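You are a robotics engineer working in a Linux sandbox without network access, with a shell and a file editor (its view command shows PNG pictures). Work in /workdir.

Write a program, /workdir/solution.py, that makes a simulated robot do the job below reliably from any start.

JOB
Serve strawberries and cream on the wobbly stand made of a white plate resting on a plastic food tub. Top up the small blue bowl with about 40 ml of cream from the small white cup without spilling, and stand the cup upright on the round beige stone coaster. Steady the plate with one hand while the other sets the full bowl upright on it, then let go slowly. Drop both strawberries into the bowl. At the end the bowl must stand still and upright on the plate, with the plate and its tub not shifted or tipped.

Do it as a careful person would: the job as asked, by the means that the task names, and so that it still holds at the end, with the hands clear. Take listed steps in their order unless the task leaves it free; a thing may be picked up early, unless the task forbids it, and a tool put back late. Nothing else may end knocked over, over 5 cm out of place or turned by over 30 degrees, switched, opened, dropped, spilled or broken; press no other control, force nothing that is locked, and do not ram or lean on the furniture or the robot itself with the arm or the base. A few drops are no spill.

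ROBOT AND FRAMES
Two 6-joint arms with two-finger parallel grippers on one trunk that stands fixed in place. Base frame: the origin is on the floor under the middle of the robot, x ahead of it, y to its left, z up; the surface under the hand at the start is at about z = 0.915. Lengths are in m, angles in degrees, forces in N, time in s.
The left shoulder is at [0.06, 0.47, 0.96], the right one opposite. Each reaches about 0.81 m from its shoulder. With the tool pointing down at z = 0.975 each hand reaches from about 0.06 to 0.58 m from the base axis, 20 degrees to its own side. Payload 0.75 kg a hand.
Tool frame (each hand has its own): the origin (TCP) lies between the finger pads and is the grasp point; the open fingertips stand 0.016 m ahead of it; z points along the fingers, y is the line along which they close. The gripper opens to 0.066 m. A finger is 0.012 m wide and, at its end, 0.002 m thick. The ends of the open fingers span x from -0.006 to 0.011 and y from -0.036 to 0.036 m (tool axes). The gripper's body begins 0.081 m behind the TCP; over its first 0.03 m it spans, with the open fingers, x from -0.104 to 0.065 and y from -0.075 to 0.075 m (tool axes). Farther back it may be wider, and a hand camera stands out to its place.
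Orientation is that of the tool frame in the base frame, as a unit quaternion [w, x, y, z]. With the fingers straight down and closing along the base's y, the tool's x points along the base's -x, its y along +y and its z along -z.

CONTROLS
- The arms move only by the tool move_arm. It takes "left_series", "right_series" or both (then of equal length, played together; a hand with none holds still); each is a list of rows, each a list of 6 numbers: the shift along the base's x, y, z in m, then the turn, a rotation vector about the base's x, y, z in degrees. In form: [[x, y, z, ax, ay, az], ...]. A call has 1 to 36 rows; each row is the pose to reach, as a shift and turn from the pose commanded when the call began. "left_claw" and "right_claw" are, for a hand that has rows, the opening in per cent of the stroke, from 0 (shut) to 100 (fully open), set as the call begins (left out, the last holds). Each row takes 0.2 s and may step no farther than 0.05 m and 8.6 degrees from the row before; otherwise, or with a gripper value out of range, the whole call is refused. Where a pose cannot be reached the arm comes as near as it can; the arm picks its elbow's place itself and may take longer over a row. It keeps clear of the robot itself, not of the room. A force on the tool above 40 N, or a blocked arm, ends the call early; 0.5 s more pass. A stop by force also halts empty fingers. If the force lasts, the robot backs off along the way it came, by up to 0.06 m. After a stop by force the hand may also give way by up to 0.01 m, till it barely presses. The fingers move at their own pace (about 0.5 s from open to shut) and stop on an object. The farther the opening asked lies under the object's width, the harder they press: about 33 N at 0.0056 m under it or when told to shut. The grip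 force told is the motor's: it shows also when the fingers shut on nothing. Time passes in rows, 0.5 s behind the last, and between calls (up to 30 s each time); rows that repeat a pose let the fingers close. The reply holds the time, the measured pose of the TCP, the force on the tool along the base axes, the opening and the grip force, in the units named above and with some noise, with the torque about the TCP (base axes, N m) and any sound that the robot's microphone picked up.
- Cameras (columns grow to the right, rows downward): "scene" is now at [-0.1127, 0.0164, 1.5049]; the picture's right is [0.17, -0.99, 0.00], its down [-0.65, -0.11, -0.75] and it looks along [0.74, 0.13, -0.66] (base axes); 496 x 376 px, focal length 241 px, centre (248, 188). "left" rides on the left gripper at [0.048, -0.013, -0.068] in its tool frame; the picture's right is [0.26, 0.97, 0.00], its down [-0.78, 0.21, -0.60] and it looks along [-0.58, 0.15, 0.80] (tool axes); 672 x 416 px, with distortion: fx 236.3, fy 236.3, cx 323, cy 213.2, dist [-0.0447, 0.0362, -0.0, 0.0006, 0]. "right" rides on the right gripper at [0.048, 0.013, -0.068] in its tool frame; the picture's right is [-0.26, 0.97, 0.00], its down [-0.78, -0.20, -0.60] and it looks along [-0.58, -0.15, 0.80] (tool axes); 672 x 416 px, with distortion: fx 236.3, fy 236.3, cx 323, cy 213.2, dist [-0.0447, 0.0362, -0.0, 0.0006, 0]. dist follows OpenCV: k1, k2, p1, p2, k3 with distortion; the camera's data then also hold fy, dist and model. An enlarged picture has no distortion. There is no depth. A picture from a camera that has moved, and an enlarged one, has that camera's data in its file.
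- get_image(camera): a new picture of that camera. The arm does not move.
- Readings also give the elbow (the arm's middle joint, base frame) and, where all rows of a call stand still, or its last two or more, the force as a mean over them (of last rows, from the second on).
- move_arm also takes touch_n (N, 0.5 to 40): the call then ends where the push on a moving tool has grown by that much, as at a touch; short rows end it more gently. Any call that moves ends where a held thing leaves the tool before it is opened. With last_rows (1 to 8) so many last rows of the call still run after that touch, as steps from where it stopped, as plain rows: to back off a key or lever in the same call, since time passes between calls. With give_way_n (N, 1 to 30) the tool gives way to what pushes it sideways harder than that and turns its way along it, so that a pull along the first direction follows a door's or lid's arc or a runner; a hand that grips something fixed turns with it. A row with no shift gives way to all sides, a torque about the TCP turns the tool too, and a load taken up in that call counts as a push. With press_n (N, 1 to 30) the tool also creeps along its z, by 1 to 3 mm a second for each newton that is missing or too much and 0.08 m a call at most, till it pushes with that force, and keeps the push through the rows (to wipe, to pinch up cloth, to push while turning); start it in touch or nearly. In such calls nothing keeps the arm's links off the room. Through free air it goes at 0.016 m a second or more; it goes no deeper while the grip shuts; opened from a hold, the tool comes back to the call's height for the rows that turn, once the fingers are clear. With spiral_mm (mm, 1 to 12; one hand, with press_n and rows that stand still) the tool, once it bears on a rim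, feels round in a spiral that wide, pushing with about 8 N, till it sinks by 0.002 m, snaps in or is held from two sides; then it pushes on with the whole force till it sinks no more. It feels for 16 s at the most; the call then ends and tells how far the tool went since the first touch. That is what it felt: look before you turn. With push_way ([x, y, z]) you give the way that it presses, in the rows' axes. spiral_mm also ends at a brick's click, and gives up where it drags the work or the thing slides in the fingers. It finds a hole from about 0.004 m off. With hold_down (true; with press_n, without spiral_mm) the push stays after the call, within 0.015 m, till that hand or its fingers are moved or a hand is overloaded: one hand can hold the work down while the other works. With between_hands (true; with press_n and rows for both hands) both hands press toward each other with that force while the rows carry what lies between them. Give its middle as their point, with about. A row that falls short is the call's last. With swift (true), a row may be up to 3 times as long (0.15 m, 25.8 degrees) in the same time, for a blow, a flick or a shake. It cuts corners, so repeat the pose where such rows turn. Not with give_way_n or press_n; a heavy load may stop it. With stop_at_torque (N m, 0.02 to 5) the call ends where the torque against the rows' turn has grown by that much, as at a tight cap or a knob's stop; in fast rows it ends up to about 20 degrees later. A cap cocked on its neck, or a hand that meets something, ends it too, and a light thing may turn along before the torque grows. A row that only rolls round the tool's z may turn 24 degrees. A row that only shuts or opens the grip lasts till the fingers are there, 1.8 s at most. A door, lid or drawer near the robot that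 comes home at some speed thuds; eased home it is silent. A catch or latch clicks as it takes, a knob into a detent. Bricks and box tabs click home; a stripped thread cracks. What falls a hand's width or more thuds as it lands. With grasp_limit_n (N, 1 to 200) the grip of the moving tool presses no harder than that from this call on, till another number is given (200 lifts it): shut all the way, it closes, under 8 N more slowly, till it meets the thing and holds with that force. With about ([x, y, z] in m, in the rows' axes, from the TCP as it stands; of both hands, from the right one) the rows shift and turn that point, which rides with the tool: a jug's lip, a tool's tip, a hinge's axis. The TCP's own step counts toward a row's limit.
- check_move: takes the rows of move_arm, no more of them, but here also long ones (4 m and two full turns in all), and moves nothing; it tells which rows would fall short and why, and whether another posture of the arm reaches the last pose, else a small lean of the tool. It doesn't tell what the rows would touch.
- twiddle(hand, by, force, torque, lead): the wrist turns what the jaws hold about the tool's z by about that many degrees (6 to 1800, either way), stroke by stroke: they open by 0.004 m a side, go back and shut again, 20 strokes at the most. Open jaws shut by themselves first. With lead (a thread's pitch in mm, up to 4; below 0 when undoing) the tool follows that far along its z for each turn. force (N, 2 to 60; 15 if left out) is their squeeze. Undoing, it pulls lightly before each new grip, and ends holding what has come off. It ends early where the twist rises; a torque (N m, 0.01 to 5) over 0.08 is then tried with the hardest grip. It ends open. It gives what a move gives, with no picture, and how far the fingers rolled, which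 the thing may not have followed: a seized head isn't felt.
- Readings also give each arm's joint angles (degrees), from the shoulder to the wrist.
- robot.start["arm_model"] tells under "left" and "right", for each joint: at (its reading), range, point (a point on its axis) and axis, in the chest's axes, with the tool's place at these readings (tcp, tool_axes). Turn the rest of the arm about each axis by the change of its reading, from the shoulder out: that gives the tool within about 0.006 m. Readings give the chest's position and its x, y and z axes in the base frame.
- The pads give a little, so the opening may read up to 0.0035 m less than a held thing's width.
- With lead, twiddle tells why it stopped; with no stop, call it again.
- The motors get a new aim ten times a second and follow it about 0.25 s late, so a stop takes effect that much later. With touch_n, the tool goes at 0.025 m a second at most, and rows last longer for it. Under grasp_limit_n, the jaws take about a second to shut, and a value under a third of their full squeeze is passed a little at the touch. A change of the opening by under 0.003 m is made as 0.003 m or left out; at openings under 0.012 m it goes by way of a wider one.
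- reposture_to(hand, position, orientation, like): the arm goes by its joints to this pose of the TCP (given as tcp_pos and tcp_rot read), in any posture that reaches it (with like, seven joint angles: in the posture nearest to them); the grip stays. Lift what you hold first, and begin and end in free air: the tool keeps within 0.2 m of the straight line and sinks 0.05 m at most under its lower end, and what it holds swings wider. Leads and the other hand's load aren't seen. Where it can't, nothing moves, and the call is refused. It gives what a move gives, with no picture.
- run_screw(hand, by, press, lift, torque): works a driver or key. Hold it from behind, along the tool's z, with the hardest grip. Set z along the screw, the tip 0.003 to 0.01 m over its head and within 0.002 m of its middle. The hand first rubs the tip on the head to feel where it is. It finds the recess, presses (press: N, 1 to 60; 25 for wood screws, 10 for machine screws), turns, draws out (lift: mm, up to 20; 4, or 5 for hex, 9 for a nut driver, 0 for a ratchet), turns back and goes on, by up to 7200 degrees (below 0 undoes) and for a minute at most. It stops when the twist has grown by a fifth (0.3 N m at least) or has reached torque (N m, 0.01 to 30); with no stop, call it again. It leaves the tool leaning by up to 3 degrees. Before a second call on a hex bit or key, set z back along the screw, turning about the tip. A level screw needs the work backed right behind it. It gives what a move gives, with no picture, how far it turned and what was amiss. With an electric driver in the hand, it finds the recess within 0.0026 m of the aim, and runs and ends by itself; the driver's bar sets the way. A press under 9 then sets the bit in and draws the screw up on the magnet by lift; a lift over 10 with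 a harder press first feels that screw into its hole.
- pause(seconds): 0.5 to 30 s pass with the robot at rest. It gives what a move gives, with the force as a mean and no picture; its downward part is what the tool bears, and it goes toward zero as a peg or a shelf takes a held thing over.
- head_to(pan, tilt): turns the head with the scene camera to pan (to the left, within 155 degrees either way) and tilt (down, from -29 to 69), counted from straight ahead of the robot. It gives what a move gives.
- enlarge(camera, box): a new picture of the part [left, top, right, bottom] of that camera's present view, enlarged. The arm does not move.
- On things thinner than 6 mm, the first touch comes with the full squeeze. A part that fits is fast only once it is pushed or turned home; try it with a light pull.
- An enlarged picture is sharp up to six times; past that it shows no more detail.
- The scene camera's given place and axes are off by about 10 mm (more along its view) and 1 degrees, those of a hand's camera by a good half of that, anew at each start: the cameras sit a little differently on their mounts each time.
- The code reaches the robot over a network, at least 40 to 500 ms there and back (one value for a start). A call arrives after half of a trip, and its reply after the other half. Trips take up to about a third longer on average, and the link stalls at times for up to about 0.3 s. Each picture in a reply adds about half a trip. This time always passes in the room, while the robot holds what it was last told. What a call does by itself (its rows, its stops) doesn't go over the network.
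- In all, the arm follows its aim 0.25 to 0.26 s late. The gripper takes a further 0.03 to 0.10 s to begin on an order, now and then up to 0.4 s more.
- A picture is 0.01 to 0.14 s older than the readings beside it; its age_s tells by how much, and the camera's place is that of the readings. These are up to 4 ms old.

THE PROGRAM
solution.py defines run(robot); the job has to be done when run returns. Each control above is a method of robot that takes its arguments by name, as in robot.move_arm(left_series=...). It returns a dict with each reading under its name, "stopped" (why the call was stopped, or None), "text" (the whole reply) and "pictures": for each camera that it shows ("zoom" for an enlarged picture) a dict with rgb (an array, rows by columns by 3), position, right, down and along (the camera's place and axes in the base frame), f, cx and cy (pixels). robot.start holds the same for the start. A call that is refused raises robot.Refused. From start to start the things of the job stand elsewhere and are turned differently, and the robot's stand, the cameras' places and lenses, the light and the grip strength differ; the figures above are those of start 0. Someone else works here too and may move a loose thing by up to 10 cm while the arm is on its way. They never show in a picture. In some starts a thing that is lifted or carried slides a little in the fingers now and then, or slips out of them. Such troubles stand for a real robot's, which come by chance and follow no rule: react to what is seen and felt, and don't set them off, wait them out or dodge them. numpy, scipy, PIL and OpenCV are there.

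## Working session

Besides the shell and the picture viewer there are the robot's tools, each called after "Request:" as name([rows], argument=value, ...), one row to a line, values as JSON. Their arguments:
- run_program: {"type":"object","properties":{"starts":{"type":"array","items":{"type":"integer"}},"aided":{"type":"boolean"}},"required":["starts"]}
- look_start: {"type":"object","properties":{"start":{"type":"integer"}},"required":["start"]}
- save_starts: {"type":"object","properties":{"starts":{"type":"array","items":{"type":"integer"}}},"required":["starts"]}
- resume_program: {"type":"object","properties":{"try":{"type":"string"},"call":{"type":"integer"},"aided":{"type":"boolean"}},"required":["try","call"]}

Start 0 reads:
time: 0.0
left_tcp_pos: [0.27, 0.1069, 1.1816]
left_tcp_rot: [-0.002, 0.0, 1.0, 0.004]
left_wrist_force: [-0.4, 2.6, -3.8]
left_ft_torque: [-0.04, -0.04, -0.01]
left_gripper_width: 0.066
left_grasp_force: 0.0
left_joint angles: [60.0, 23.5, 0.0, 31.9, 0.0, 125.1, 59.9]
left_elbow: [0.1471, 0.3191, 1.2111]
right_tcp_pos: [0.2566, -0.1355, 1.1819]
right_tcp_rot: [-0.002, -0.001, 1.0, -0.004]
right_wrist_force: [-0.4, -0.3, 0.1]
right_ft_torque: [-0.03, -0.02, 0.02]
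right_gripper_width: 0.066
right_grasp_force: 0.1
right_joint angles: [59.6, 13.2, 0.0, 48.3, 0.0, 119.1, 59.4]
right_elbow: [0.124, -0.361, 1.2379]
chest position: [0.0001, -0.0, 0.96]
chest axes: [[1.0, 0.0004, 0.0], [-0.0004, 1.0, 0.0], [0.0, 0.0, 1.0]]
head pan, tilt: [9.9, 41.0]
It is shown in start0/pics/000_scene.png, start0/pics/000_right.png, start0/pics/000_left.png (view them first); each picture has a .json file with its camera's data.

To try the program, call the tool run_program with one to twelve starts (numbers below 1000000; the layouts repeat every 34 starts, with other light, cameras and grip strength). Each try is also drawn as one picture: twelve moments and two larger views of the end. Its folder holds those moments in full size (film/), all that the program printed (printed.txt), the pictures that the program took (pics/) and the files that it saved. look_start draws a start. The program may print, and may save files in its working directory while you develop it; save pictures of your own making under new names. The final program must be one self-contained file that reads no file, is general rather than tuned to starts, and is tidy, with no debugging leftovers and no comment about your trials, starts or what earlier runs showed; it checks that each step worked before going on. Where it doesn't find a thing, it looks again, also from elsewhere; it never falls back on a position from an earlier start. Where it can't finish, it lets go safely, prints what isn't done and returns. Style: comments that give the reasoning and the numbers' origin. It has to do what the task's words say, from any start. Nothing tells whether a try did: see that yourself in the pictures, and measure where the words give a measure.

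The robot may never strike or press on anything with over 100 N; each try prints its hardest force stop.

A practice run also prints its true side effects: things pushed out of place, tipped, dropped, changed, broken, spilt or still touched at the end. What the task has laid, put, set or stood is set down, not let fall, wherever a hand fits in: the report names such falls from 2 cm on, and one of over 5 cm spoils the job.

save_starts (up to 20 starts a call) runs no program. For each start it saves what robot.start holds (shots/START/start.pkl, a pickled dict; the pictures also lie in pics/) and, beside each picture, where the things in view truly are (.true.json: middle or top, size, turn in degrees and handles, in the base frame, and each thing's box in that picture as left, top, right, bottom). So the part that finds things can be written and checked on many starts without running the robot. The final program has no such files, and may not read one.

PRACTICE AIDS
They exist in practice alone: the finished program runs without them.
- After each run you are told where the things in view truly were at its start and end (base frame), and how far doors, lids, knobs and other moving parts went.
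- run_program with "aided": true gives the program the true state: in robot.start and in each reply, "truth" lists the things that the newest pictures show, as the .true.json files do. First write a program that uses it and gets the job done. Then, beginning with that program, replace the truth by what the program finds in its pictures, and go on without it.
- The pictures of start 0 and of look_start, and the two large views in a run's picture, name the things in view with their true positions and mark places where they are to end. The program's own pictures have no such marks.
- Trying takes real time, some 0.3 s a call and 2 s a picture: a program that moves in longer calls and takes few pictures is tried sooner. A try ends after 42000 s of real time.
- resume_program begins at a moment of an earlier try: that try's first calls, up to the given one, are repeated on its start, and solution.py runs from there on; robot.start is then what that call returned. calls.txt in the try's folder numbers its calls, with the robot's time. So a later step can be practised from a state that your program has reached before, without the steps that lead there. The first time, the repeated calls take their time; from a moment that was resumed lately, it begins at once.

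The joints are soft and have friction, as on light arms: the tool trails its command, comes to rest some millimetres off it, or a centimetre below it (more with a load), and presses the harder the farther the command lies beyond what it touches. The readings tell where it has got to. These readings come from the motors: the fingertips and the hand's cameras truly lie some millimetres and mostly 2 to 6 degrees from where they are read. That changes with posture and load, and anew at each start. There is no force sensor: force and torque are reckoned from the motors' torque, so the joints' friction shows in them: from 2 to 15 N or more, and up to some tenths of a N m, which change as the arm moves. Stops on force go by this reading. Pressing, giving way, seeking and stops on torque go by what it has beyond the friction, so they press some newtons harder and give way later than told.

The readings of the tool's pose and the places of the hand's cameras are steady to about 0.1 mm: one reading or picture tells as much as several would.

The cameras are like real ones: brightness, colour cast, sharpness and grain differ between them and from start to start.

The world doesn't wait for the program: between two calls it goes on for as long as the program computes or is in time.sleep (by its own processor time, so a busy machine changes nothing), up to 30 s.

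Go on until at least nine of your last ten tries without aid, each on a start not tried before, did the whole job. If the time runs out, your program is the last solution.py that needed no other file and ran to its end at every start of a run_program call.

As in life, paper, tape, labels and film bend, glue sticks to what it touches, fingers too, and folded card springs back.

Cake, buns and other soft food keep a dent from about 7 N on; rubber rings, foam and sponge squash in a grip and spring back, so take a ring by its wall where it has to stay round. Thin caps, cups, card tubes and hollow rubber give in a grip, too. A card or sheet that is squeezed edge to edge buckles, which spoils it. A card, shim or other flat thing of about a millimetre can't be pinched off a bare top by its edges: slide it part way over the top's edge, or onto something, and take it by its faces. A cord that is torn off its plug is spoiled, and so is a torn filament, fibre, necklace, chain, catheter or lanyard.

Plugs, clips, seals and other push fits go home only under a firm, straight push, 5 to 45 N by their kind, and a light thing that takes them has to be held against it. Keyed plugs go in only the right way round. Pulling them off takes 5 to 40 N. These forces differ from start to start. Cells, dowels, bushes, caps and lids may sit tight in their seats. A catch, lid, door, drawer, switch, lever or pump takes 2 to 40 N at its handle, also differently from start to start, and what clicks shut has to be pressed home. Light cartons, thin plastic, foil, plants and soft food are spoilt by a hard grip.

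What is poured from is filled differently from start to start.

```bash
cd /workdir && ls -laR . | head -50 && cat start0/pics/*.json; nproc; free -g; python3 -c "import numpy, scipy, cv2, PIL; print(numpy.__version__, scipy.__version__, cv2.__version__, PIL.__version__)"; pip list 2>/dev/null
```

```text
.:
total 16
drwxr-xr-x  4 agent agent 4096 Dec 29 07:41 .
drwxr-xr-x 22 root  root  4096 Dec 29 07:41 ..
drwxr-xr-x  2 agent agent 4096 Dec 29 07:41 pics
drwxr-xr-x  3 agent agent 4096 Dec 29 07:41 start0

./pics:
total 8
drwxr-xr-x 2 agent agent 4096 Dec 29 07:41 .
drwxr-xr-x 4 agent agent 4096 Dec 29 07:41 ..

./start0:
total 12
drwxr-xr-x 3 agent agent 4096 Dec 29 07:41 .
drwxr-xr-x 4 agent agent 4096 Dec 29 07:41 ..
drwxr-xr-x 2 agent agent 4096 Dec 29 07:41 pics

./start0/pics:
total 1128
drwxr-xr-x 2 agent agent   4096 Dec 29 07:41 .
drwxr-xr-x 3 agent agent   4096 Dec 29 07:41 ..
-rw-r--r-- 1 agent agent    274 Jan  1  1970 000_left.json
-rw-r--r-- 1 agent agent 405844 Jan  1  1970 000_left.png
-rw-r--r-- 1 agent agent    277 Jan  1  1970 000_right.json
-rw-r--r-- 1 agent agent 373684 Jan  1  1970 000_right.png
-rw-r--r-- 1 agent agent    199 Jan  1  1970 000_scene.json
-rw-r--r-- 1 agent agent 344905 Jan  1  1970 000_scene.png
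{"position": [0.2236, 0.0942, 1.2483], "right": [-0.2558, 0.9667, 0.0077], "down": [0.7781, 0.2011, 0.5952], "along": [0.5737, 0.1583, -0.8036], "f": 236.3, "cx": 323.0, "cy": 213.2, "fy": 236.3, "dist": [-0.0447, 0.0362, -0.0, 0.0006, 0], "model": "radial", "age_s": 0.036}{"position": [0.2106, -0.1215, 1.2504], "right": [0.2538, 0.9672, -0.0119], "down": [0.7783, -0.1969, 0.5962], "along": [0.5743, -0.1607, -0.8028], "f": 236.3, "cx": 323.0, "cy": 213.2, "fy": 236.3, "dist": [-0.0447, 0.0362, -0.0, 0.0006, 0], "model": "radial", "age_s": 0.029}{"position": [-0.1127, 0.0164, 1.5049], "right": [0.1716, -0.9852, 0.0], "down": [-0.6466, -0.1126, -0.7545], "along": [0.7433, 0.1295, -0.6563], "f": 241.0, "cx": 248.0, "cy": 188.0, "age_s": 0.037}2
               total        used        free      shared  buff/cache   available
Mem:               3           0           3           0           0           3
Swap:              0           0           0
2.3.5 1.16.1 4.12.0 12.3.0
```

View /workdir/start0/pics/000_scene.png

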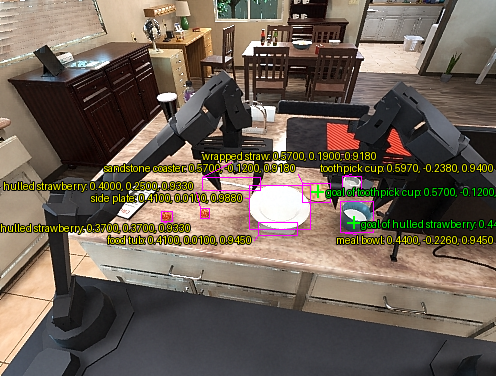

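View /workdir/start0/pics/000_left.png

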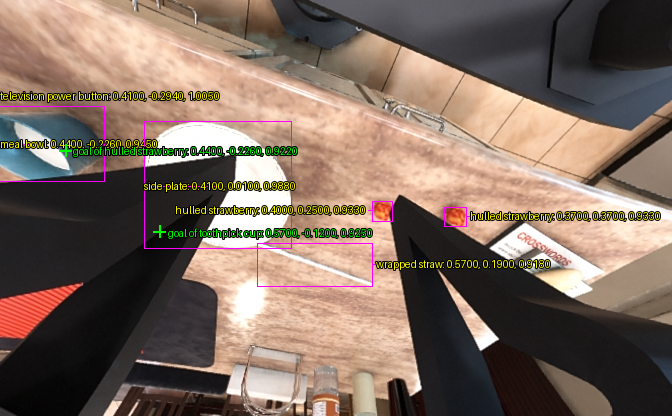

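View /workdir/start0/pics/000_right.png

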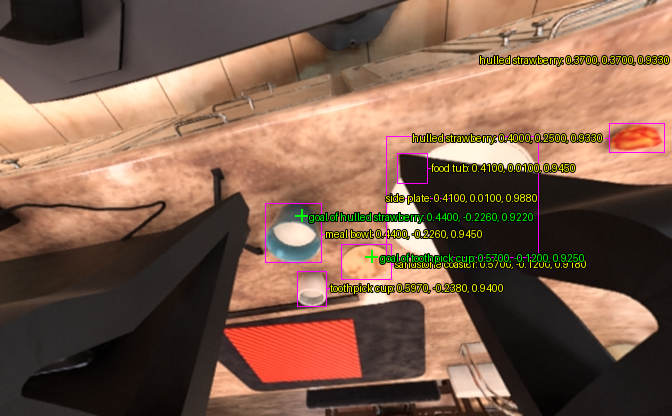

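Request:
save_starts(starts=[0,1,2,3,4,5,6,7,8,9,10,11,12,13,14,15,16,17,18,19])

```text
shots/0: start.pkl, pics/000_scene.true.json, pics/000_right.true.json, pics/000_left.true.json
start 1: the simulator could not run this start; take another
shots/2: start.pkl, pics/000_scene.true.json, pics/000_right.true.json, pics/000_left.true.json
shots/3: start.pkl, pics/000_scene.true.json, pics/000_right.true.json, pics/000_left.true.json
shots/4: start.pkl, pics/000_scene.true.json, pics/000_right.true.json, pics/000_left.true.json
shots/5: start.pkl, pics/000_scene.true.json, pics/000_right.true.json, pics/000_left.true.json
shots/6: start.pkl, pics/000_scene.true.json, pics/000_right.true.json, pics/000_left.true.json
shots/7: start.pkl, pics/000_scene.true.json, pics/000_right.true.json, pics/000_left.true.json
shots/8: start.pkl, pics/000_scene.true.json, pics/000_right.true.json, pics/000_left.true.json
shots/9: start.pkl, pics/000_scene.true.json, pics/000_right.true.json, pics/000_left.true.json
shots/10: start.pkl, pics/000_scene.true.json, pics/000_right.true.json, pics/000_left.true.json
shots/11: start.pkl, pics/000_scene.true.json, pics/000_right.true.json, pics/000_left.true.json
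shots/12: start.pkl, pics/000_scene.true.json, pics/000_right.true.json, pics/000_left.true.json
shots/13: start.pkl, pics/000_scene.true.json, pics/000_right.true.json, pics/000_left.true.json
shots/14: start.pkl, pics/000_scene.true.json, pics/000_right.true.json, pics/000_left.true.json
shots/15: start.pkl, pics/000_scene.true.json, pics/000_right.true.json, pics/000_left.true.json
shots/16: start.pkl, pics/000_scene.true.json, pics/000_right.true.json, pics/000_left.true.json
shots/17: start.pkl, pics/000_scene.true.json, pics/000_right.true.json, pics/000_left.true.json
shots/18: start.pkl, pics/000_scene.true.json, pics/000_right.true.json, pics/000_left.true.json
shots/19: start.pkl, pics/000_scene.true.json, pics/000_right.true.json, pics/000_left.true.json
```

```bash
cd /workdir && ls -R shots | head -40; cat shots/0/pics/*.true.json
```

```text
shots:
0
10
11
12
13
14
15
16
17
18
19
2
3
4
5
6
7
8
9

shots/0:
pics
start.pkl

shots/0/pics:
000_left.json
000_left.png
000_left.true.json
000_right.json
000_right.png
000_right.true.json
000_scene.json
000_scene.png
000_scene.true.json

shots/10:
pics
start.pkl

{"time_s": 0.0, "things": [{"name": "toothpick cup", "centre": [0.597, -0.238, 0.94], "size": [0.06, 0.06, 0.05], "yaw": 39.0, "tilt": 0, "foot_top_z": [0.915, 0.965]}, {"name": "meal bowl", "centre": [0.44, -0.226, 0.945], "size": [0.088, 0.084, 0.06], "yaw": -167.0, "tilt": 0, "foot_top_z": [0.915, 0.975], "box": [-38, 106, 104, 181]}, {"name": "sandstone coaster", "centre": [0.57, -0.12, 0.918], "size": [0.099, 0.099, 0.007], "yaw": 90.0, "tilt": 0, "foot_top_z": [0.915, 0.922]}, {"name": "side plate", "centre": [0.41, 0.01, 0.988], "size": [0.184, 0.184, 0.02], "yaw": 90.0, "tilt": 0, "foot_top_z": [0.978, 0.998], "box": [144, 121, 291, 248]}, {"name":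 "hulled strawberry", "centre": [0.37, 0.37, 0.933], "size": [0.032, 0.032, 0.036], "yaw": 90.0, "tilt": 0, "foot_top_z": [0.915, 0.951], "box": [444, 207, 466, 226]}, {"name": "hulled strawberry", "centre": [0.4, 0.25, 0.933], "size": [0.032, 0.032, 0.036], "yaw": 90.0, "tilt": 0, "foot_top_z": [0.915, 0.951], "box": [372, 201, 392, 221]}, {"name": "television power button", "centre": [0.41, -0.294, 1.005], "handles": [[0.41, -0.29, 1.005]], "moves": "slides", "axis": [0.0, -1.0, 0.0], "now": -0.0, "shut_open": [0.0, 0.002], "box": [-201, 87, -145, 110]}, {"name": "food tub", "centre": [0.41, 0.01, 0.945], "size": [0.128, 0.102, 0.059], "yaw": 90.0, "tilt": 0, "foot_top_z": [0.915, 0.974]}, {"name": "wrapped straw", "centre": [0.57, 0.19, 0.918], "size": [0.26, 0.009, 0.006], "yaw": 82.0, "tilt": 0, "foot_top_z": [0.915, 0.921], "box": [257, 243, 372, 286]}]}{"time_s": 0.0, "things": [{"name": "toothpick cup", "centre": [0.597, -0.238, 0.94], "size": [0.06, 0.06, 0.05], "yaw": 39.0, "tilt": 0, "foot_top_z": [0.915, 0.965], "box": [297, 271, 326, 306]}, {"name": "meal bowl", "centre": [0.44, -0.226, 0.945], "size": [0.088, 0.084, 0.06], "yaw": -167.0, "tilt": 0, "foot_top_z": [0.915, 0.975], "box": [265, 203, 321, 262]}, {"name": "sandstone coaster", "centre": [0.57, -0.12, 0.918], "size": [0.099, 0.099, 0.007], "yaw": 90.0, "tilt": 0, "foot_top_z": [0.915, 0.922], "box": [341, 244, 391, 279]}, {"name": "side plate", "centre": [0.41, 0.01, 0.988], "size": [0.184, 0.184, 0.02], "yaw": 90.0, "tilt": 0, "foot_top_z": [0.978, 0.998], "box": [386, 136, 538, 257]}, {"name": "hulled strawberry", "centre": [0.37, 0.37, 0.933], "size": [0.032, 0.032, 0.036], "yaw": 90.0, "tilt": 0, "foot_top_z": [0.915, 0.951], "box": [807, 37, 894, 87]}, {"name": "hulled strawberry", "centre": [0.4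, 0.25, 0.933], "size": [0.032, 0.032, 0.036], "yaw": 90.0, "tilt": 0, "foot_top_z": [0.915, 0.951], "box": [609, 123, 664, 152]}, {"name": "television power button", "centre": [0.41, -0.294, 1.005], "handles": [[0.41, -0.29, 1.005]], "moves": "slides", "axis": [0.0, -1.0, 0.0], "now": -0.0, "shut_open": [0.0, 0.002]}, {"name": "food tub", "centre": [0.41, 0.01, 0.945], "size": [0.128, 0.102, 0.059], "yaw": 90.0, "tilt": 0, "foot_top_z": [0.915, 0.974], "box": [397, 153, 427, 183]}, {"name": "wrapped straw", "centre": [0.57, 0.19, 0.918], "size": [0.26, 0.009, 0.006], "yaw": 82.0, "tilt": 0, "foot_top_z": [0.915, 0.921]}]}{"time_s": 0.0, "things": [{"name": "toothpick cup", "centre": [0.597, -0.238, 0.94], "size": [0.06, 0.06, 0.05], "yaw": 39.0, "tilt": 0, "foot_top_z": [0.915, 0.965], "box": [342, 176, 361, 195]}, {"name": "meal bowl", "centre": [0.44, -0.226, 0.945], "size": [0.088, 0.084, 0.06], "yaw": -167.0, "tilt": 0, "foot_top_z": [0.915, 0.975], "box": [340, 201, 373, 232]}, {"name": "sandstone coaster", "centre": [0.57, -0.12, 0.918], "size": [0.099, 0.099, 0.007], "yaw": 90.0, "tilt": 0, "foot_top_z": [0.915, 0.922], "box": [302, 183, 330, 202]}, {"name": "side plate", "centre": [0.41, 0.01, 0.988], "size": [0.184, 0.184, 0.02], "yaw": 90.0, "tilt": 0, "foot_top_z": [0.978, 0.998], "box": [249, 185, 310, 229]}, {"name": "hulled strawberry", "centre": [0.37, 0.37, 0.933], "size": [0.032, 0.032, 0.036], "yaw": 90.0, "tilt": 0, "foot_top_z": [0.915, 0.951], "box": [161, 211, 172, 221]}, {"name": "hulled strawberry", "centre": [0.4, 0.25, 0.933], "size": [0.032, 0.032, 0.036], "yaw": 90.0, "tilt": 0, "foot_top_z": [0.915, 0.951], "box": [200, 208, 209, 218]}, {"name": "television power button", "centre": [0.41, -0.294, 1.005], "handles": [[0.41, -0.29, 1.005]], "moves":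 "slides", "axis": [0.0, -1.0, 0.0], "now": -0.0, "shut_open": [0.0, 0.002]}, {"name": "food tub", "centre": [0.41, 0.01, 0.945], "size": [0.128, 0.102, 0.059], "yaw": 90.0, "tilt": 0, "foot_top_z": [0.915, 0.974], "box": [258, 222, 297, 235]}, {"name": "wrapped straw", "centre": [0.57, 0.19, 0.918], "size": [0.26, 0.009, 0.006], "yaw": 82.0, "tilt": 0, "foot_top_z": [0.915, 0.921], "box": [202, 177, 260, 190]}]}
```

Request:
save_starts(starts=[20,21,22,23,24,25,26,27,28,29,30,31,32,33,34,35])

```text
start 20: the simulator could not run this start; take another
start 21: the simulator could not run this start; take another
shots/22: start.pkl, pics/000_scene.true.json, pics/000_right.true.json, pics/000_left.true.json
shots/23: start.pkl, pics/000_scene.true.json, pics/000_right.true.json, pics/000_left.true.json
start 24: the simulator could not run this start; take another
shots/25: start.pkl, pics/000_scene.true.json, pics/000_right.true.json, pics/000_left.true.json
shots/26: start.pkl, pics/000_scene.true.json, pics/000_right.true.json, pics/000_left.true.json
start 27: the simulator could not run this start; take another
shots/28: start.pkl, pics/000_scene.true.json, pics/000_right.true.json, pics/000_left.true.json
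shots/29: start.pkl, pics/000_scene.true.json, pics/000_right.true.json, pics/000_left.true.json
shots/30: start.pkl, pics/000_scene.true.json, pics/000_right.true.json, pics/000_left.true.json
shots/31: start.pkl, pics/000_scene.true.json, pics/000_right.true.json, pics/000_left.true.json
shots/32: start.pkl, pics/000_scene.true.json, pics/000_right.true.json, pics/000_left.true.json
shots/33: start.pkl, pics/000_scene.true.json, pics/000_right.true.json, pics/000_left.true.json
shots/34: start.pkl, pics/000_scene.true.json, pics/000_right.true.json, pics/000_left.true.json
shots/35: start.pkl, pics/000_scene.true.json, pics/000_right.true.json, pics/000_left.true.json
```

```bash
cd /workdir && cat > summ.py <<'E'
import json,glob,pickle,os,numpy as np
for s in sorted(int(x) for x in os.listdir('shots')):
    th={}
    st=pickle.load(open(f'shots/{s}/start.pkl','rb'))
    L=[]
    for c in ('scene','left','right'):
        for t in json.load(open(f'shots/{s}/pics/000_{c}.true.json'))['things']:
            k=(t['name'],tuple(t['centre']))
            th[k]=t
    print('==',s,'L',st['left_tcp_pos'],'R',st['right_tcp_pos'],st.get('head pan, tilt'))
    for k,t in sorted(th.items()):
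        print('   ',t['name'],t['centre'],t.get('size'),t.get('yaw'),t.get('foot_top_z'))
E
python3 summ.py | head -120; python3 -c "
import pickle
st=pickle.load(open('shots/0/start.pkl','rb'))
for k,v in st.items():
    if k!='pictures': print(k,':',v)
print({k:(v if k!='rgb' else v.shape) for k,v in st['pictures']['left'].items()})
"
```

```text
== 0 L [0.27, 0.1069, 1.1816] R [0.2566, -0.1355, 1.1819] [9.9, 41.0]
    food tub [0.41, 0.01, 0.945] [0.128, 0.102, 0.059] 90.0 [0.915, 0.974]
    hulled strawberry [0.37, 0.37, 0.933] [0.032, 0.032, 0.036] 90.0 [0.915, 0.951]
    hulled strawberry [0.4, 0.25, 0.933] [0.032, 0.032, 0.036] 90.0 [0.915, 0.951]
    meal bowl [0.44, -0.226, 0.945] [0.088, 0.084, 0.06] -167.0 [0.915, 0.975]
    sandstone coaster [0.57, -0.12, 0.918] [0.099, 0.099, 0.007] 90.0 [0.915, 0.922]
    side plate [0.41, 0.01, 0.988] [0.184, 0.184, 0.02] 90.0 [0.978, 0.998]
    television power button [0.41, -0.294, 1.005] None None None
    toothpick cup [0.597, -0.238, 0.94] [0.06, 0.06, 0.05] 39.0 [0.915, 0.965]
    wrapped straw [0.57, 0.19, 0.918] [0.26, 0.009, 0.006] 82.0 [0.915, 0.921]
== 2 L [0.3005, 0.4705, 1.1583] R [0.2215, -0.6883, 1.1762] [-0.5, 45.2]
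    bread roll [0.448, 0.53, 0.962] None None None
    coupon book [0.455, 0.565, 0.937] [0.17, 0.11, 0.018] 74.0 [0.928, 0.946]
    crossword book [0.45, 0.535, 0.921] [0.23, 0.17, 0.013] 78.0 [0.915, 0.928]
    hulled strawberry [0.37, 0.32, 0.933] [0.032, 0.032, 0.036] 90.0 [0.915, 0.951]
    hulled strawberry [0.4, 0.2, 0.933] [0.032, 0.032, 0.036] 90.0 [0.915, 0.951]
    meal bowl [0.429, -0.225, 0.945] [0.088, 0.084, 0.06] 5.0 [0.915, 0.975]
    sandstone coaster [0.57, -0.17, 0.918] [0.099, 0.099, 0.007] 90.0 [0.915, 0.922]
    side plate [0.41, -0.04, 0.988] [0.184, 0.184, 0.02] 90.0 [0.978, 0.998]
    soda maker [0.472, -1.04, 1.12] [0.13, 0.225, 0.41] 90.0 [0.915, 1.325]
    television [0.411, -0.635, 1.093] [0.58, 0.19, 0.363] 90.0 [0.912, 1.275]
    television cord [0.336, -0.592, 0.933] None None None
    television plug [0.305, -0.724, 0.994] [0.026, 0.036, 0.028] -180.0 [0.976, 1.012]
    toothpick cup [0.585, -0.354, 0.94] [0.06, 0.06, 0.05] 4.0 [0.915, 0.965]
== 3 L [0.2647, 0.1201, 1.1815] R [0.2462, -0.66, 1.1833] [15.0, 41.8]
    food tub [0.41, 0.01, 0.945] [0.128, 0.102, 0.059] 90.0 [0.915, 0.974]
    hulled strawberry [0.37, 0.37, 0.933] [0.032, 0.032, 0.036] 90.0 [0.915, 0.951]
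    hulled strawberry [0.4, 0.25, 0.933] [0.032, 0.032, 0.036] 90.0 [0.915, 0.951]
    meal bowl [0.424, -0.156, 0.945] [0.088, 0.084, 0.06] 121.0 [0.915, 0.975]
    sandstone coaster [0.57, -0.12, 0.918] [0.099, 0.099, 0.007] 90.0 [0.915, 0.922]
    side plate [0.41, 0.01, 0.988] [0.184, 0.184, 0.02] 90.0 [0.978, 0.998]
    soda maker [0.473, -0.99, 1.12] [0.13, 0.225, 0.41] 90.0 [0.915, 1.325]
    television [0.41, -0.585, 1.093] [0.58, 0.19, 0.363] 90.0 [0.912, 1.275]
    television cord [0.336, -0.541, 0.933] None None None
    television plug [0.305, -0.673, 0.994] [0.026, 0.036, 0.028] -180.0 [0.976, 1.012]
    toothpick cup [0.561, -0.246, 0.94] [0.06, 0.06, 0.05] 55.0 [0.915, 0.965]
    wrapped straw [0.57, 0.19, 0.918] [0.26, 0.009, 0.006] 82.0 [0.915, 0.921]
== 4 L [0.3006, 0.4705, 1.1583] R [0.2056, -0.6984, 1.2] [4.4, 42.2]
    bread roll [0.548, 0.48, 0.962] None None None
    coupon book [0.555, 0.515, 0.937] [0.17, 0.11, 0.018] 74.0 [0.928, 0.946]
    crossword book [0.55, 0.485, 0.921] [0.23, 0.17, 0.013] 78.0 [0.915, 0.928]
    hulled strawberry [0.47, 0.27, 0.933] [0.032, 0.032, 0.036] 90.0 [0.915, 0.951]
    hulled strawberry [0.5, 0.15, 0.933] [0.032, 0.032, 0.036] 90.0 [0.915, 0.951]
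    meal bowl [0.499, -0.292, 0.945] [0.088, 0.084, 0.06] -80.0 [0.915, 0.975]
    sandstone coaster [0.67, -0.22, 0.918] [0.099, 0.099, 0.007] 90.0 [0.915, 0.922]
    side plate [0.51, -0.09, 0.988] [0.184, 0.184, 0.02] 90.0 [0.978, 0.998]
    television [0.51, -0.685, 1.093] [0.58, 0.19, 0.363] 90.0 [0.912, 1.275]
    television cord [0.436, -0.642, 0.933] None None None
    television plug [0.405, -0.774, 0.994] [0.026, 0.036, 0.028] -180.0 [0.976, 1.012]
    toothpick cup [0.66, -0.402, 0.94] [0.06, 0.06, 0.05] -15.0 [0.915, 0.965]
== 5 L [0.3004, 0.47, 1.1784] R [0.2088, -0.6949, 1.1746] [-4.9, 43.8]
    bread roll [0.548, 0.48, 0.962] None None None
    coupon book [0.555, 0.515, 0.937] [0.17, 0.11, 0.018] 74.0 [0.928, 0.946]
    crossword book [0.55, 0.485, 0.921] [0.23, 0.17, 0.013] 78.0 [0.915, 0.928]
    hulled strawberry [0.47, 0.27, 0.933] [0.032, 0.032, 0.036] 90.0 [0.915, 0.951]
    hulled strawberry [0.5, 0.15, 0.933] [0.032, 0.032, 0.036] 90.0 [0.915, 0.951]
    meal bowl [0.547, -0.28, 0.945] [0.088, 0.084, 0.06] 118.0 [0.915, 0.975]
    sandstone coaster [0.67, -0.22, 0.918] [0.099, 0.099, 0.007] 90.0 [0.915, 0.922]
    side plate [0.51, -0.09, 0.988] [0.184, 0.184, 0.02] 90.0 [0.978, 0.998]
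    television [0.51, -0.685, 1.093] [0.58, 0.19, 0.363] 90.0 [0.912, 1.275]
    television cord [0.436, -0.642, 0.933] None None None
    television plug [0.405, -0.774, 0.994] [0.026, 0.036, 0.028] -180.0 [0.976, 1.012]
    toothpick cup [0.718, -0.394, 0.94] [0.06, 0.06, 0.05] -7.0 [0.915, 0.965]
== 6 L [0.3003, 0.4704, 1.1584] R [0.2959, -0.297, 1.2079] [-3.9, 39.4]
    bread roll [0.548, 0.38, 0.962] None None None
    coupon book [0.555, 0.415, 0.937] [0.17, 0.11, 0.018] 74.0 [0.928, 0.946]
    crossword book [0.55, 0.385, 0.921] [0.23, 0.17, 0.013] 78.0 [0.915, 0.928]
    food tub [0.51, -0.19, 0.945] [0.128, 0.102, 0.059] 90.0 [0.915, 0.974]
    hulled strawberry [0.47, 0.17, 0.933] [0.032, 0.032, 0.036] 90.0 [0.915, 0.951]
    hulled strawberry [0.5, 0.05, 0.933] [0.032, 0.032, 0.036] 90.0 [0.915, 0.951]
    meal bowl [0.451, -0.335, 0.945] [0.088, 0.084, 0.06] -102.0 [0.915, 0.975]
    sandstone coaster [0.67, -0.32, 0.918] [0.099, 0.099, 0.007] 90.0 [0.915, 0.922]
    side plate [0.51, -0.19, 0.988] [0.184, 0.184, 0.02] 90.0 [0.978, 0.998]
    toothpick cup [0.604, -0.42, 0.94] [0.06, 0.06, 0.05] 16.0 [0.915, 0.965]
== 7 L [0.301, 0.4705, 1.1787] R [0.2883, -0.2065, 1.1824] [-12.1, 47.7]
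    bread roll [0.548, 0.48, 0.962] None None None
    coupon book [0.555, 0.515, 0.937] [0.17, 0.11, 0.018] 74.0 [0.928, 0.946]
    crossword book [0.55, 0.485, 0.921] [0.23, 0.17, 0.013] 78.0 [0.915, 0.928]
    food tub [0.51, -0.09, 0.945] [0.128, 0.102, 0.059] 90.0 [0.915, 0.974]
    hulled strawberry [0.47, 0.27, 0.933] [0.032, 0.032, 0.036] 90.0 [0.915, 0.951]
    hulled strawberry [0.5, 0.15, 0.933] [0.032, 0.032, 0.036] 90.0 [0.915, 0.951]
    lid [0.51, -0.09, 0.973] [0.138, 0.11, 0.01] 90.0 [0.968, 0.978]
    meal bowl [0.442, -0.31, 0.945] [0.088, 0.084, 0.06] 129.0 [0.915, 0.975]
    sandstone coaster [0.67, -0.22, 0.918] [0.099, 0.099, 0.007] 90.0 [0.915, 0.922]
    side plate [0.51, -0.09, 0.988] [0.184, 0.184, 0.02] 90.0 [0.978, 0.998]
    television power button [0.51, -0.394, 1.005] None None None
    toothpick cup [0.651, -0.343, 0.94] [0.06, 0.06, 0.05] -21.0 [0.915, 0.965]
== 8 L [0.3006, 0.4706, 1.1775] R [0.2701, -0.2288, 1.1825] [-1.2, 39.6]
    bread roll [0.448, 0.48, 0.962] None None None
    coupon book [0.455, 0.515, 0.937] [0.17, 0.11, 0.018] 74.0 [0.928, 0.946]
    crossword book [0.45, 0.485, 0.921] [0.23, 0.17, 0.013] 78.0 [0.915, 0.928]
    food tub [0.41, -0.09, 0.945] [0.128, 0.102, 0.059] 90.0 [0.915, 0.974]
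    hulled strawberry [0.37, 0.27, 0.933] [0.032, 0.032, 0.036] 90.0 [0.915, 0.951]
    hulled strawberry [0.4, 0.15, 0.933] [0.032, 0.032, 0.036] 90.0 [0.915, 0.951]
    meal bowl [0.435, -0.265, 0.945] [0.088, 0.084, 0.06] 142.0 [0.915, 0.975]
    sandstone coaster [0.57, -0.22, 0.918] [0.099, 0.099, 0.007] 90.0 [0.915, 0.922]
    side plate [0.41, -0.09, 0.988] [0.184, 0.184, 0.02] 90.0 [0.978, 0.998]
    toothpick cup [0.589, -0.407, 0.94] [0.06, 0.06, 0.05] 42.0 [0.915, 0.965]
== 9 L [0.3002, 0.4699, 1.1787] R [0.2842, -0.2116, 1.1826] [-7.6, 43.3]
    bread roll [0.548, 0.48, 0.962] None None None
    coupon book [0.555, 0.515, 0.937] [0.17, 0.11, 0.018] 74.0 [0.928, 0.946]
    crossword book [0.55, 0.485, 0.921] [0.23, 0.17, 0.013] 78.0 [0.915, 0.928]
    food tub [0.51, -0.09, 0.945] [0.128, 0.102, 0.059] 90.0 [0.915, 0.974]
    hulled strawberry [0.47, 0.27, 0.933] [0.032, 0.032, 0.036] 90.0 [0.915, 0.951]
    hulled strawberry [0.5, 0.15, 0.933] [0.032, 0.032, 0.036] 90.0 [0.915, 0.951]
    meal bowl [0.42, -0.296, 0.945] [0.088, 0.084, 0.06] 103.0 [0.915, 0.975]
    sandstone coaster [0.67, -0.22, 0.918] [0.099, 0.099, 0.007] 90.0 [0.915, 0.922]
    side plate [0.51, -0.09, 0.988] [0.184, 0.184, 0.02] 90.0 [0.978, 0.998]
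    television power button [0.51, -0.394, 1.005] None None None
    toothpick cup [0.6, -0.34, 0.94] [0.06, 0.06, 0.05] -22.0 [0.915, 0.965]
== 10 L [0.3004, 0.4704, 1.1585] R [0.2318, -0.6783, 1.1768] [-0.7, 37.0]
    bread roll [0.498, 0.53, 0.962] None None None
    coupon book [0.505, 0.565, 0.937] [0.17, 0.11, 0.018] 74.0 [0.928, 0.946]
    crossword book [0.5, 0.535, 0.921] [0.23, 0.17, 0.013] 78.0 [0.915, 0.928]
    hulled strawberry [0.42, 0.32, 0.933] [0.032, 0.032, 0.036] 90.0 [0.915, 0.951]
    hulled strawberry [0.45, 0.2, 0.933] [0.032, 0.032, 0.036] 90.0 [0.915, 0.951]
    meal bowl [0.378, -0.173, 0.945] [0.088, 0.084, 0.06] 13.0 [0.915, 0.975]
    sandstone coaster [0.62, -0.17, 0.918] [0.099, 0.099, 0.007] 90.0 [0.915, 0.922]
    side plate [0.46, -0.04, 0.988] [0.184, 0.184, 0.02] 90.0 [0.978, 0.998]
    soda maker [0.522, -1.04, 1.12] [0.13, 0.225, 0.41] 90.0 [0.915, 1.325]
stopped : None
text : time: 0.0
left_tcp_pos: [0.27, 0.1069, 1.1816]
left_tcp_rot: [-0.002, 0.0, 1.0, 0.004]
left_wrist_force: [-0.4, 2.6, -3.8]
left_ft_torque: [-0.04, -0.04, -0.01]
left_gripper_width: 0.066
left_grasp_force: 0.0
left_joint angles: [60.0, 23.5, 0.0, 31.9, 0.0, 125.1, 59.9]
left_elbow: [0.1471, 0.3191, 1.2111]
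right_tcp_pos: [0.2566, -0.1355, 1.1819]
right_tcp_rot: [-0.002, -0.001, 1.0, -0.004]
right_wrist_force: [-0.4, -0.3, 0.1]
right_ft_torque: [-0.03, -0.02, 0.02]
right_gripper_width: 0.066
right_grasp_force: 0.1
right_joint angles: [59.6, 13.2, 0.0, 48.3, 0.0, 119.1, 59.4]
right_elbow: [0.124, -0.361, 1.2379]
chest position: [0.0001, -0.0, 0.96]
chest axes: [[1.0, 0.0004, 0.0], [-0.0004, 1.0, 0.0], [0.0, 0.0, 1.0]]
head pan, tilt: [9.9, 41.0]
time : 0.0
left_tcp_pos : [0.27, 0.1069, 1.1816]
left_tcp_rot : [-0.002, 0.0, 1.0, 0.004]
left_wrist_force : [-0.4, 2.6, -3.8]
left_ft_torque : [-0.04, -0.04, -0.01]
left_gripper_width : 0.066
left_grasp_force : 0.0
left_joint angles : [60.0, 23.5, 0.0, 31.9, 0.0, 125.1, 59.9]
left_elbow : [0.1471, 0.3191, 1.2111]
right_tcp_pos : [0.2566, -0.1355, 1.1819]
right_tcp_rot : [-0.002, -0.001, 1.0, -0.004]
right_wrist_force : [-0.4, -0.3, 0.1]
right_ft_torque : [-0.03, -0.02, 0.02]
right_gripper_width : 0.066
right_grasp_force : 0.1
right_joint angles : [59.6, 13.2, 0.0, 48.3, 0.0, 119.1, 59.4]
right_elbow : [0.124, -0.361, 1.2379]
chest position : [0.0001, -0.0, 0.96]
chest axes : [[1.0, 0.0004, 0.0], [-0.0004, 1.0, 0.0], [0.0, 0.0, 1.0]]
head pan, tilt : [9.9, 41.0]
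arm_model : {'left': {'at': [59.96, 23.52, 0.0, 31.92, 0.01, 125.13, 59.89], 'range': [[-175.0, 175.0], [-104.0, 70.0], [0.0, 0.0], [2.0, 178.0], [-175.0, 175.0], [-105.0, 126.0], [-175.0, 175.0]], 'point': [[0.06, 0.47, -0.0481], [0.06, 0.47, 0.0], [0.06, 0.47, 0.0], [0.1473, 0.3191, 0.2513], [0.2297, 0.1765, 0.3648], [0.271, 0.1052, 0.4215], [0.2704, 0.1061, 0.3168]], 'axis': [[0.0, 0.0, -1.0], [0.8656, 0.5007, 0.0], [0.0, 0.0, 0.0], [0.8656, 0.5007, 0.0], [-0.4123, 0.7129, -0.5673], [0.8657, 0.5006, -0.0002], [0.0052, -0.0086, 1.0]], 'slides': [False, False, False, False, False, False, False], 'tcp': [0.27, 0.1069, 0.2218], 'tool_axes': [[-1.0, 0.0005, 0.0044], [0.0006, 1.0, 0.0086], [-0.0044, 0.0086, -1.0]]}, 'right': {'at': [59.56, 13.22, 0.0, 48.26, -0.05, 119.13, 59.41], 'range': [[-175.0, 175.0], [-104.0, 70.0], [0.0, 0.0], [2.0, 178.0], [-175.0, 175.0], [-105.0, 126.0], [-175.0, 175.0]], 'point': [[0.06, -0.47, -0.048], [0.06, -0.47, 0.0], [0.06, -0.47, 0.0], [0.1241, -0.3609, 0.2784], [0.2131, -0.2094, 0.3739], [0.2577, -0.1336, 0.4217], [0.2572, -0.1346, 0.317]], 'axis': [[0.0, 0.0, 1.0], [-0.8622, 0.5066, 0.0], [0.0, 0.0, 0.0], [-0.8622, 0.5066, 0.0], [0.4451, 0.7575, 0.4775], [-0.862, 0.5069, -0.0007], [-0.0048, -0.0095, -0.9999]], 'slides': [False, False, False, False, False, False, False], 'tcp': [0.2568, -0.1355, 0.222], 'tool_axes': [[-1.0, -0.0015, 0.004], [-0.0016, 1.0, -0.0095], [-0.004, -0.0095, -0.9999]]}}
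{'position': array([0.2236, 0.0942, 1.2483]), 'right': array([-0.2558,  0.9667,  0.0077]), 'down': array([0.7781, 0.2011, 0.5952]), 'along': array([ 0.5737,  0.1583, -0.8036]), 'f': 236.3, 'cx': 323.0, 'cy': 213.2, 'fy': 236.3, 'dist': array([-0.0447,  0.0362, -0.    ,  0.0006,  0.    ]), 'model': 'radial', 'age_s': 0.036, 'rgb': (416, 672, 3)}Traceback (most recent call last):
  File "/workdir/summ.py", line 12, in <module>
    print('   ',t['name'],t['centre'],t.get('size'),t.get('yaw'),t.get('foot_top_z'))
    ~~~~~^^^^^^^^^^^^^^^^^^^^^^^^^^^^^^^^^^^^^^^^^^^^^^^^^^^^^^^^^^^^^^^^^^^^^^^^^^^^
BrokenPipeError: [Errno 32] Broken pipe
```

```bash
cd /workdir && cat > summ.py <<'E'
import json,glob,pickle,os,numpy as np
allnames={}
for s in sorted(int(x) for x in os.listdir('shots')):
    th={}
    st=pickle.load(open(f'shots/{s}/start.pkl','rb'))
    for c in ('scene','left','right'):
        for t in json.load(open(f'shots/{s}/pics/000_{c}.true.json'))['things']:
            th.setdefault(t['name'],set()).add(tuple(t['centre']))
    p=np.array(list(th['side plate'])[0])
    def rel(n): return [tuple(float(v) for v in np.round(np.array(x)-p,3)[:2]) for x in sorted(th.get(n,[]))]
    for n in th: allnames.setdefault(n,set()).update(rel(n))
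    print(s,'plate',p[:2],'bowl',rel('meal bowl'),'cup',rel('toothpick cup'),'L',np.round(st['left_tcp_pos'],2),'R',np.round(st['right_tcp_pos'],2),st.get('head pan, tilt'))
for n,v in allnames.items():
    if n not in('meal bowl','toothpick cup'): print(n,v)
E
python3 summ.py
python3 - <<'E'
from PIL import Image
import os
ss=sorted(int(x) for x in os.listdir('/workdir/shots'))
for k in range(0,len(ss),12):
    W=Image.new('RGB',(496*4,376*3))
    for i,s in enumerate(ss[k:k+12]):
        W.paste(Image.open(f'/workdir/shots/{s}/pics/000_scene.png'),((i%4)*496,(i//4)*376))
    W.save(f'/workdir/pics/sheet{k//12}.png')
E
```

```text
0 plate [0.41 0.01] bowl [(0.03, -0.236)] cup [(0.187, -0.248)] L [0.27 0.11 1.18] R [ 0.26 -0.14  1.18] [9.9, 41.0]
2 plate [ 0.41 -0.04] bowl [(0.019, -0.185)] cup [(0.175, -0.314)] L [0.3  0.47 1.16] R [ 0.22 -0.69  1.18] [-0.5, 45.2]
3 plate [0.41 0.01] bowl [(0.014, -0.166)] cup [(0.151, -0.256)] L [0.26 0.12 1.18] R [ 0.25 -0.66  1.18] [15.0, 41.8]
4 plate [ 0.51 -0.09] bowl [(-0.011, -0.202)] cup [(0.15, -0.312)] L [0.3  0.47 1.16] R [ 0.21 -0.7   1.2 ] [4.4, 42.2]
5 plate [ 0.51 -0.09] bowl [(0.037, -0.19)] cup [(0.208, -0.304)] L [0.3  0.47 1.18] R [ 0.21 -0.69  1.17] [-4.9, 43.8]
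6 plate [ 0.51 -0.19] bowl [(-0.059, -0.145)] cup [(0.094, -0.23)] L [0.3  0.47 1.16] R [ 0.3  -0.3   1.21] [-3.9, 39.4]
7 plate [ 0.51 -0.09] bowl [(-0.068, -0.22)] cup [(0.141, -0.253)] L [0.3  0.47 1.18] R [ 0.29 -0.21  1.18] [-12.1, 47.7]
8 plate [ 0.41 -0.09] bowl [(0.025, -0.175)] cup [(0.179, -0.317)] L [0.3  0.47 1.18] R [ 0.27 -0.23  1.18] [-1.2, 39.6]
9 plate [ 0.51 -0.09] bowl [(-0.09, -0.206)] cup [(0.09, -0.25)] L [0.3  0.47 1.18] R [ 0.28 -0.21  1.18] [-7.6, 43.3]
10 plate [ 0.46 -0.04] bowl [(-0.082, -0.133)] cup [(0.21, -0.277)] L [0.3  0.47 1.16] R [ 0.23 -0.68  1.18] [-0.7, 37.0]
11 plate [ 0.51 -0.09] bowl [(-0.068, -0.166)] cup [(0.153, -0.274)] L [0.3  0.47 1.18] R [ 0.21 -0.7   1.18] [1.2, 45.7]
12 plate [0.41 0.01] bowl [(-0.009, -0.134)] cup [(0.179, -0.262)] L [0.3  0.47 1.18] R [ 0.25 -0.66  1.18] [9.2, 51.8]
13 plate [ 0.51 -0.09] bowl [(-0.091, -0.231)] cup [(0.101, -0.243)] L [0.3  0.47 1.18] R [ 0.3  -0.19  1.18] [-7.7, 34.9]
14 plate [ 0.41 -0.04] bowl [(0.005, -0.238)] cup [(0.188, -0.26)] L [0.3  0.47 1.18] R [ 0.21 -0.69  1.17] [-6.3, 38.2]
15 plate [0.41 0.01] bowl [(-0.099, -0.212)] cup [(0.195, -0.239)] L [0.27 0.11 1.18] R [ 0.24 -0.67  1.17] [9.9, 37.3]
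16 plate [0.41 0.01] bowl [(-0.108, -0.13)] cup [(0.171, -0.231)] L [0.3  0.47 1.18] R [ 0.26 -0.13  1.18] [-1.8, 36.6]
17 plate [ 0.51 -0.09] bowl [(0.004, -0.162)] cup [(0.118, -0.236)] L [0.3  0.47 1.18] R [ 0.21 -0.69  1.18] [-7.9, 44.3]
18 plate [ 0.41 -0.09] bowl [(-0.008, -0.205)] cup [(0.165, -0.289)] L [0.3  0.47 1.18] R [ 0.29 -0.21  1.18] [2.0, 41.9]
19 plate [0.41 0.01] bowl [(-0.041, -0.144)] cup [(0.183, -0.273)] L [0.3  0.47 1.16] R [ 0.25 -0.66  1.18] [7.7, 53.0]
22 plate [ 0.51 -0.09] bowl [(-0.068, -0.157)] cup [(0.103, -0.246)] L [0.3  0.47 1.18] R [ 0.3  -0.19  1.18] [-10.6, 38.8]
23 plate [ 0.41 -0.09] bowl [(0.022, -0.225)] cup [(0.158, -0.296)] L [0.3  0.47 1.16] R [ 0.27 -0.23  1.18] [-9.8, 40.4]
25 plate [ 0.41 -0.09] bowl [(-0.113, -0.09)] cup [(0.187, -0.343)] L [0.3  0.47 1.18] R [ 0.21 -0.7   1.18] [-9.2, 50.6]
26 plate [ 0.46 -0.04] bowl [(-0.034, -0.203)] cup [(0.205, -0.246)] L [0.3  0.47 1.18] R [ 0.22 -0.68  1.18] [-7.8, 30.7]
28 plate [ 0.51 -0.09] bowl [(-0.088, -0.212)] cup [(0.172, -0.249)] L [0.3  0.47 1.16] R [ 0.2  -0.7   1.18] [3.1, 46.8]
29 plate [0.41 0.01] bowl [(0.004, -0.159)] cup [(0.16, -0.297)] L [0.27 0.11 1.18] R [ 0.25 -0.66  1.18] [0.6, 48.3]
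30 plate [0.41 0.01] bowl [(0.016, -0.232)] cup [(0.149, -0.342)] L [0.3  0.47 1.16] R [ 0.24 -0.68  1.18] [8.5, 31.8]
31 plate [0.41 0.01] bowl [(-0.064, -0.216)] cup [(0.17, -0.231)] L [0.3  0.47 1.18] R [ 0.31 -0.18  1.18] [10.8, 48.4]
32 plate [0.41 0.01] bowl [(-0.029, -0.135)] cup [(0.159, -0.298)] L [0.3  0.47 1.16] R [ 0.23 -0.64  1.16] [-0.7, 39.2]
33 plate [ 0.41 -0.04] bowl [(0.003, -0.14)] cup [(0.198, -0.333)] L [0.3  0.47 1.16] R [ 0.29 -0.2   1.2 ] [1.4, 43.1]
34 plate [0.41 0.01] bowl [(0.03, -0.236)] cup [(0.187, -0.248)] L [0.27 0.11 1.18] R [ 0.29 -0.2   1.18] [6.1, 47.5]
35 plate [0.41 0.01] bowl [(-0.105, -0.152)] cup [(0.178, -0.295)] L [0.26 0.12 1.18] R [ 0.25 -0.66  1.18] [-2.5, 40.2]
sandstone coaster {(0.16, -0.13)}
side plate {(0.0, 0.0)}
hulled strawberry {(-0.01, 0.24), (-0.04, 0.36)}
television power button {(0.0, -0.304)}
food tub {(0.0, 0.0)}
wrapped straw {(0.16, 0.18)}
television plug {(-0.105, -0.684), (-0.105, -0.683)}
television {(0.0, -0.595), (0.002, -0.595), (0.001, -0.598), (-0.001, -0.596), (-0.002, -0.597), (0.001, -0.595)}
bread roll {(0.038, 0.57)}
coupon book {(0.045, 0.605)}
crossword book {(0.04, 0.575)}
television cord {(-0.074, -0.551), (-0.073, -0.552), (-0.074, -0.552), (-0.075, -0.552)}
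soda maker {(0.063, -1.0), (0.062, -1.0)}
lid {(0.0, 0.0)}
```

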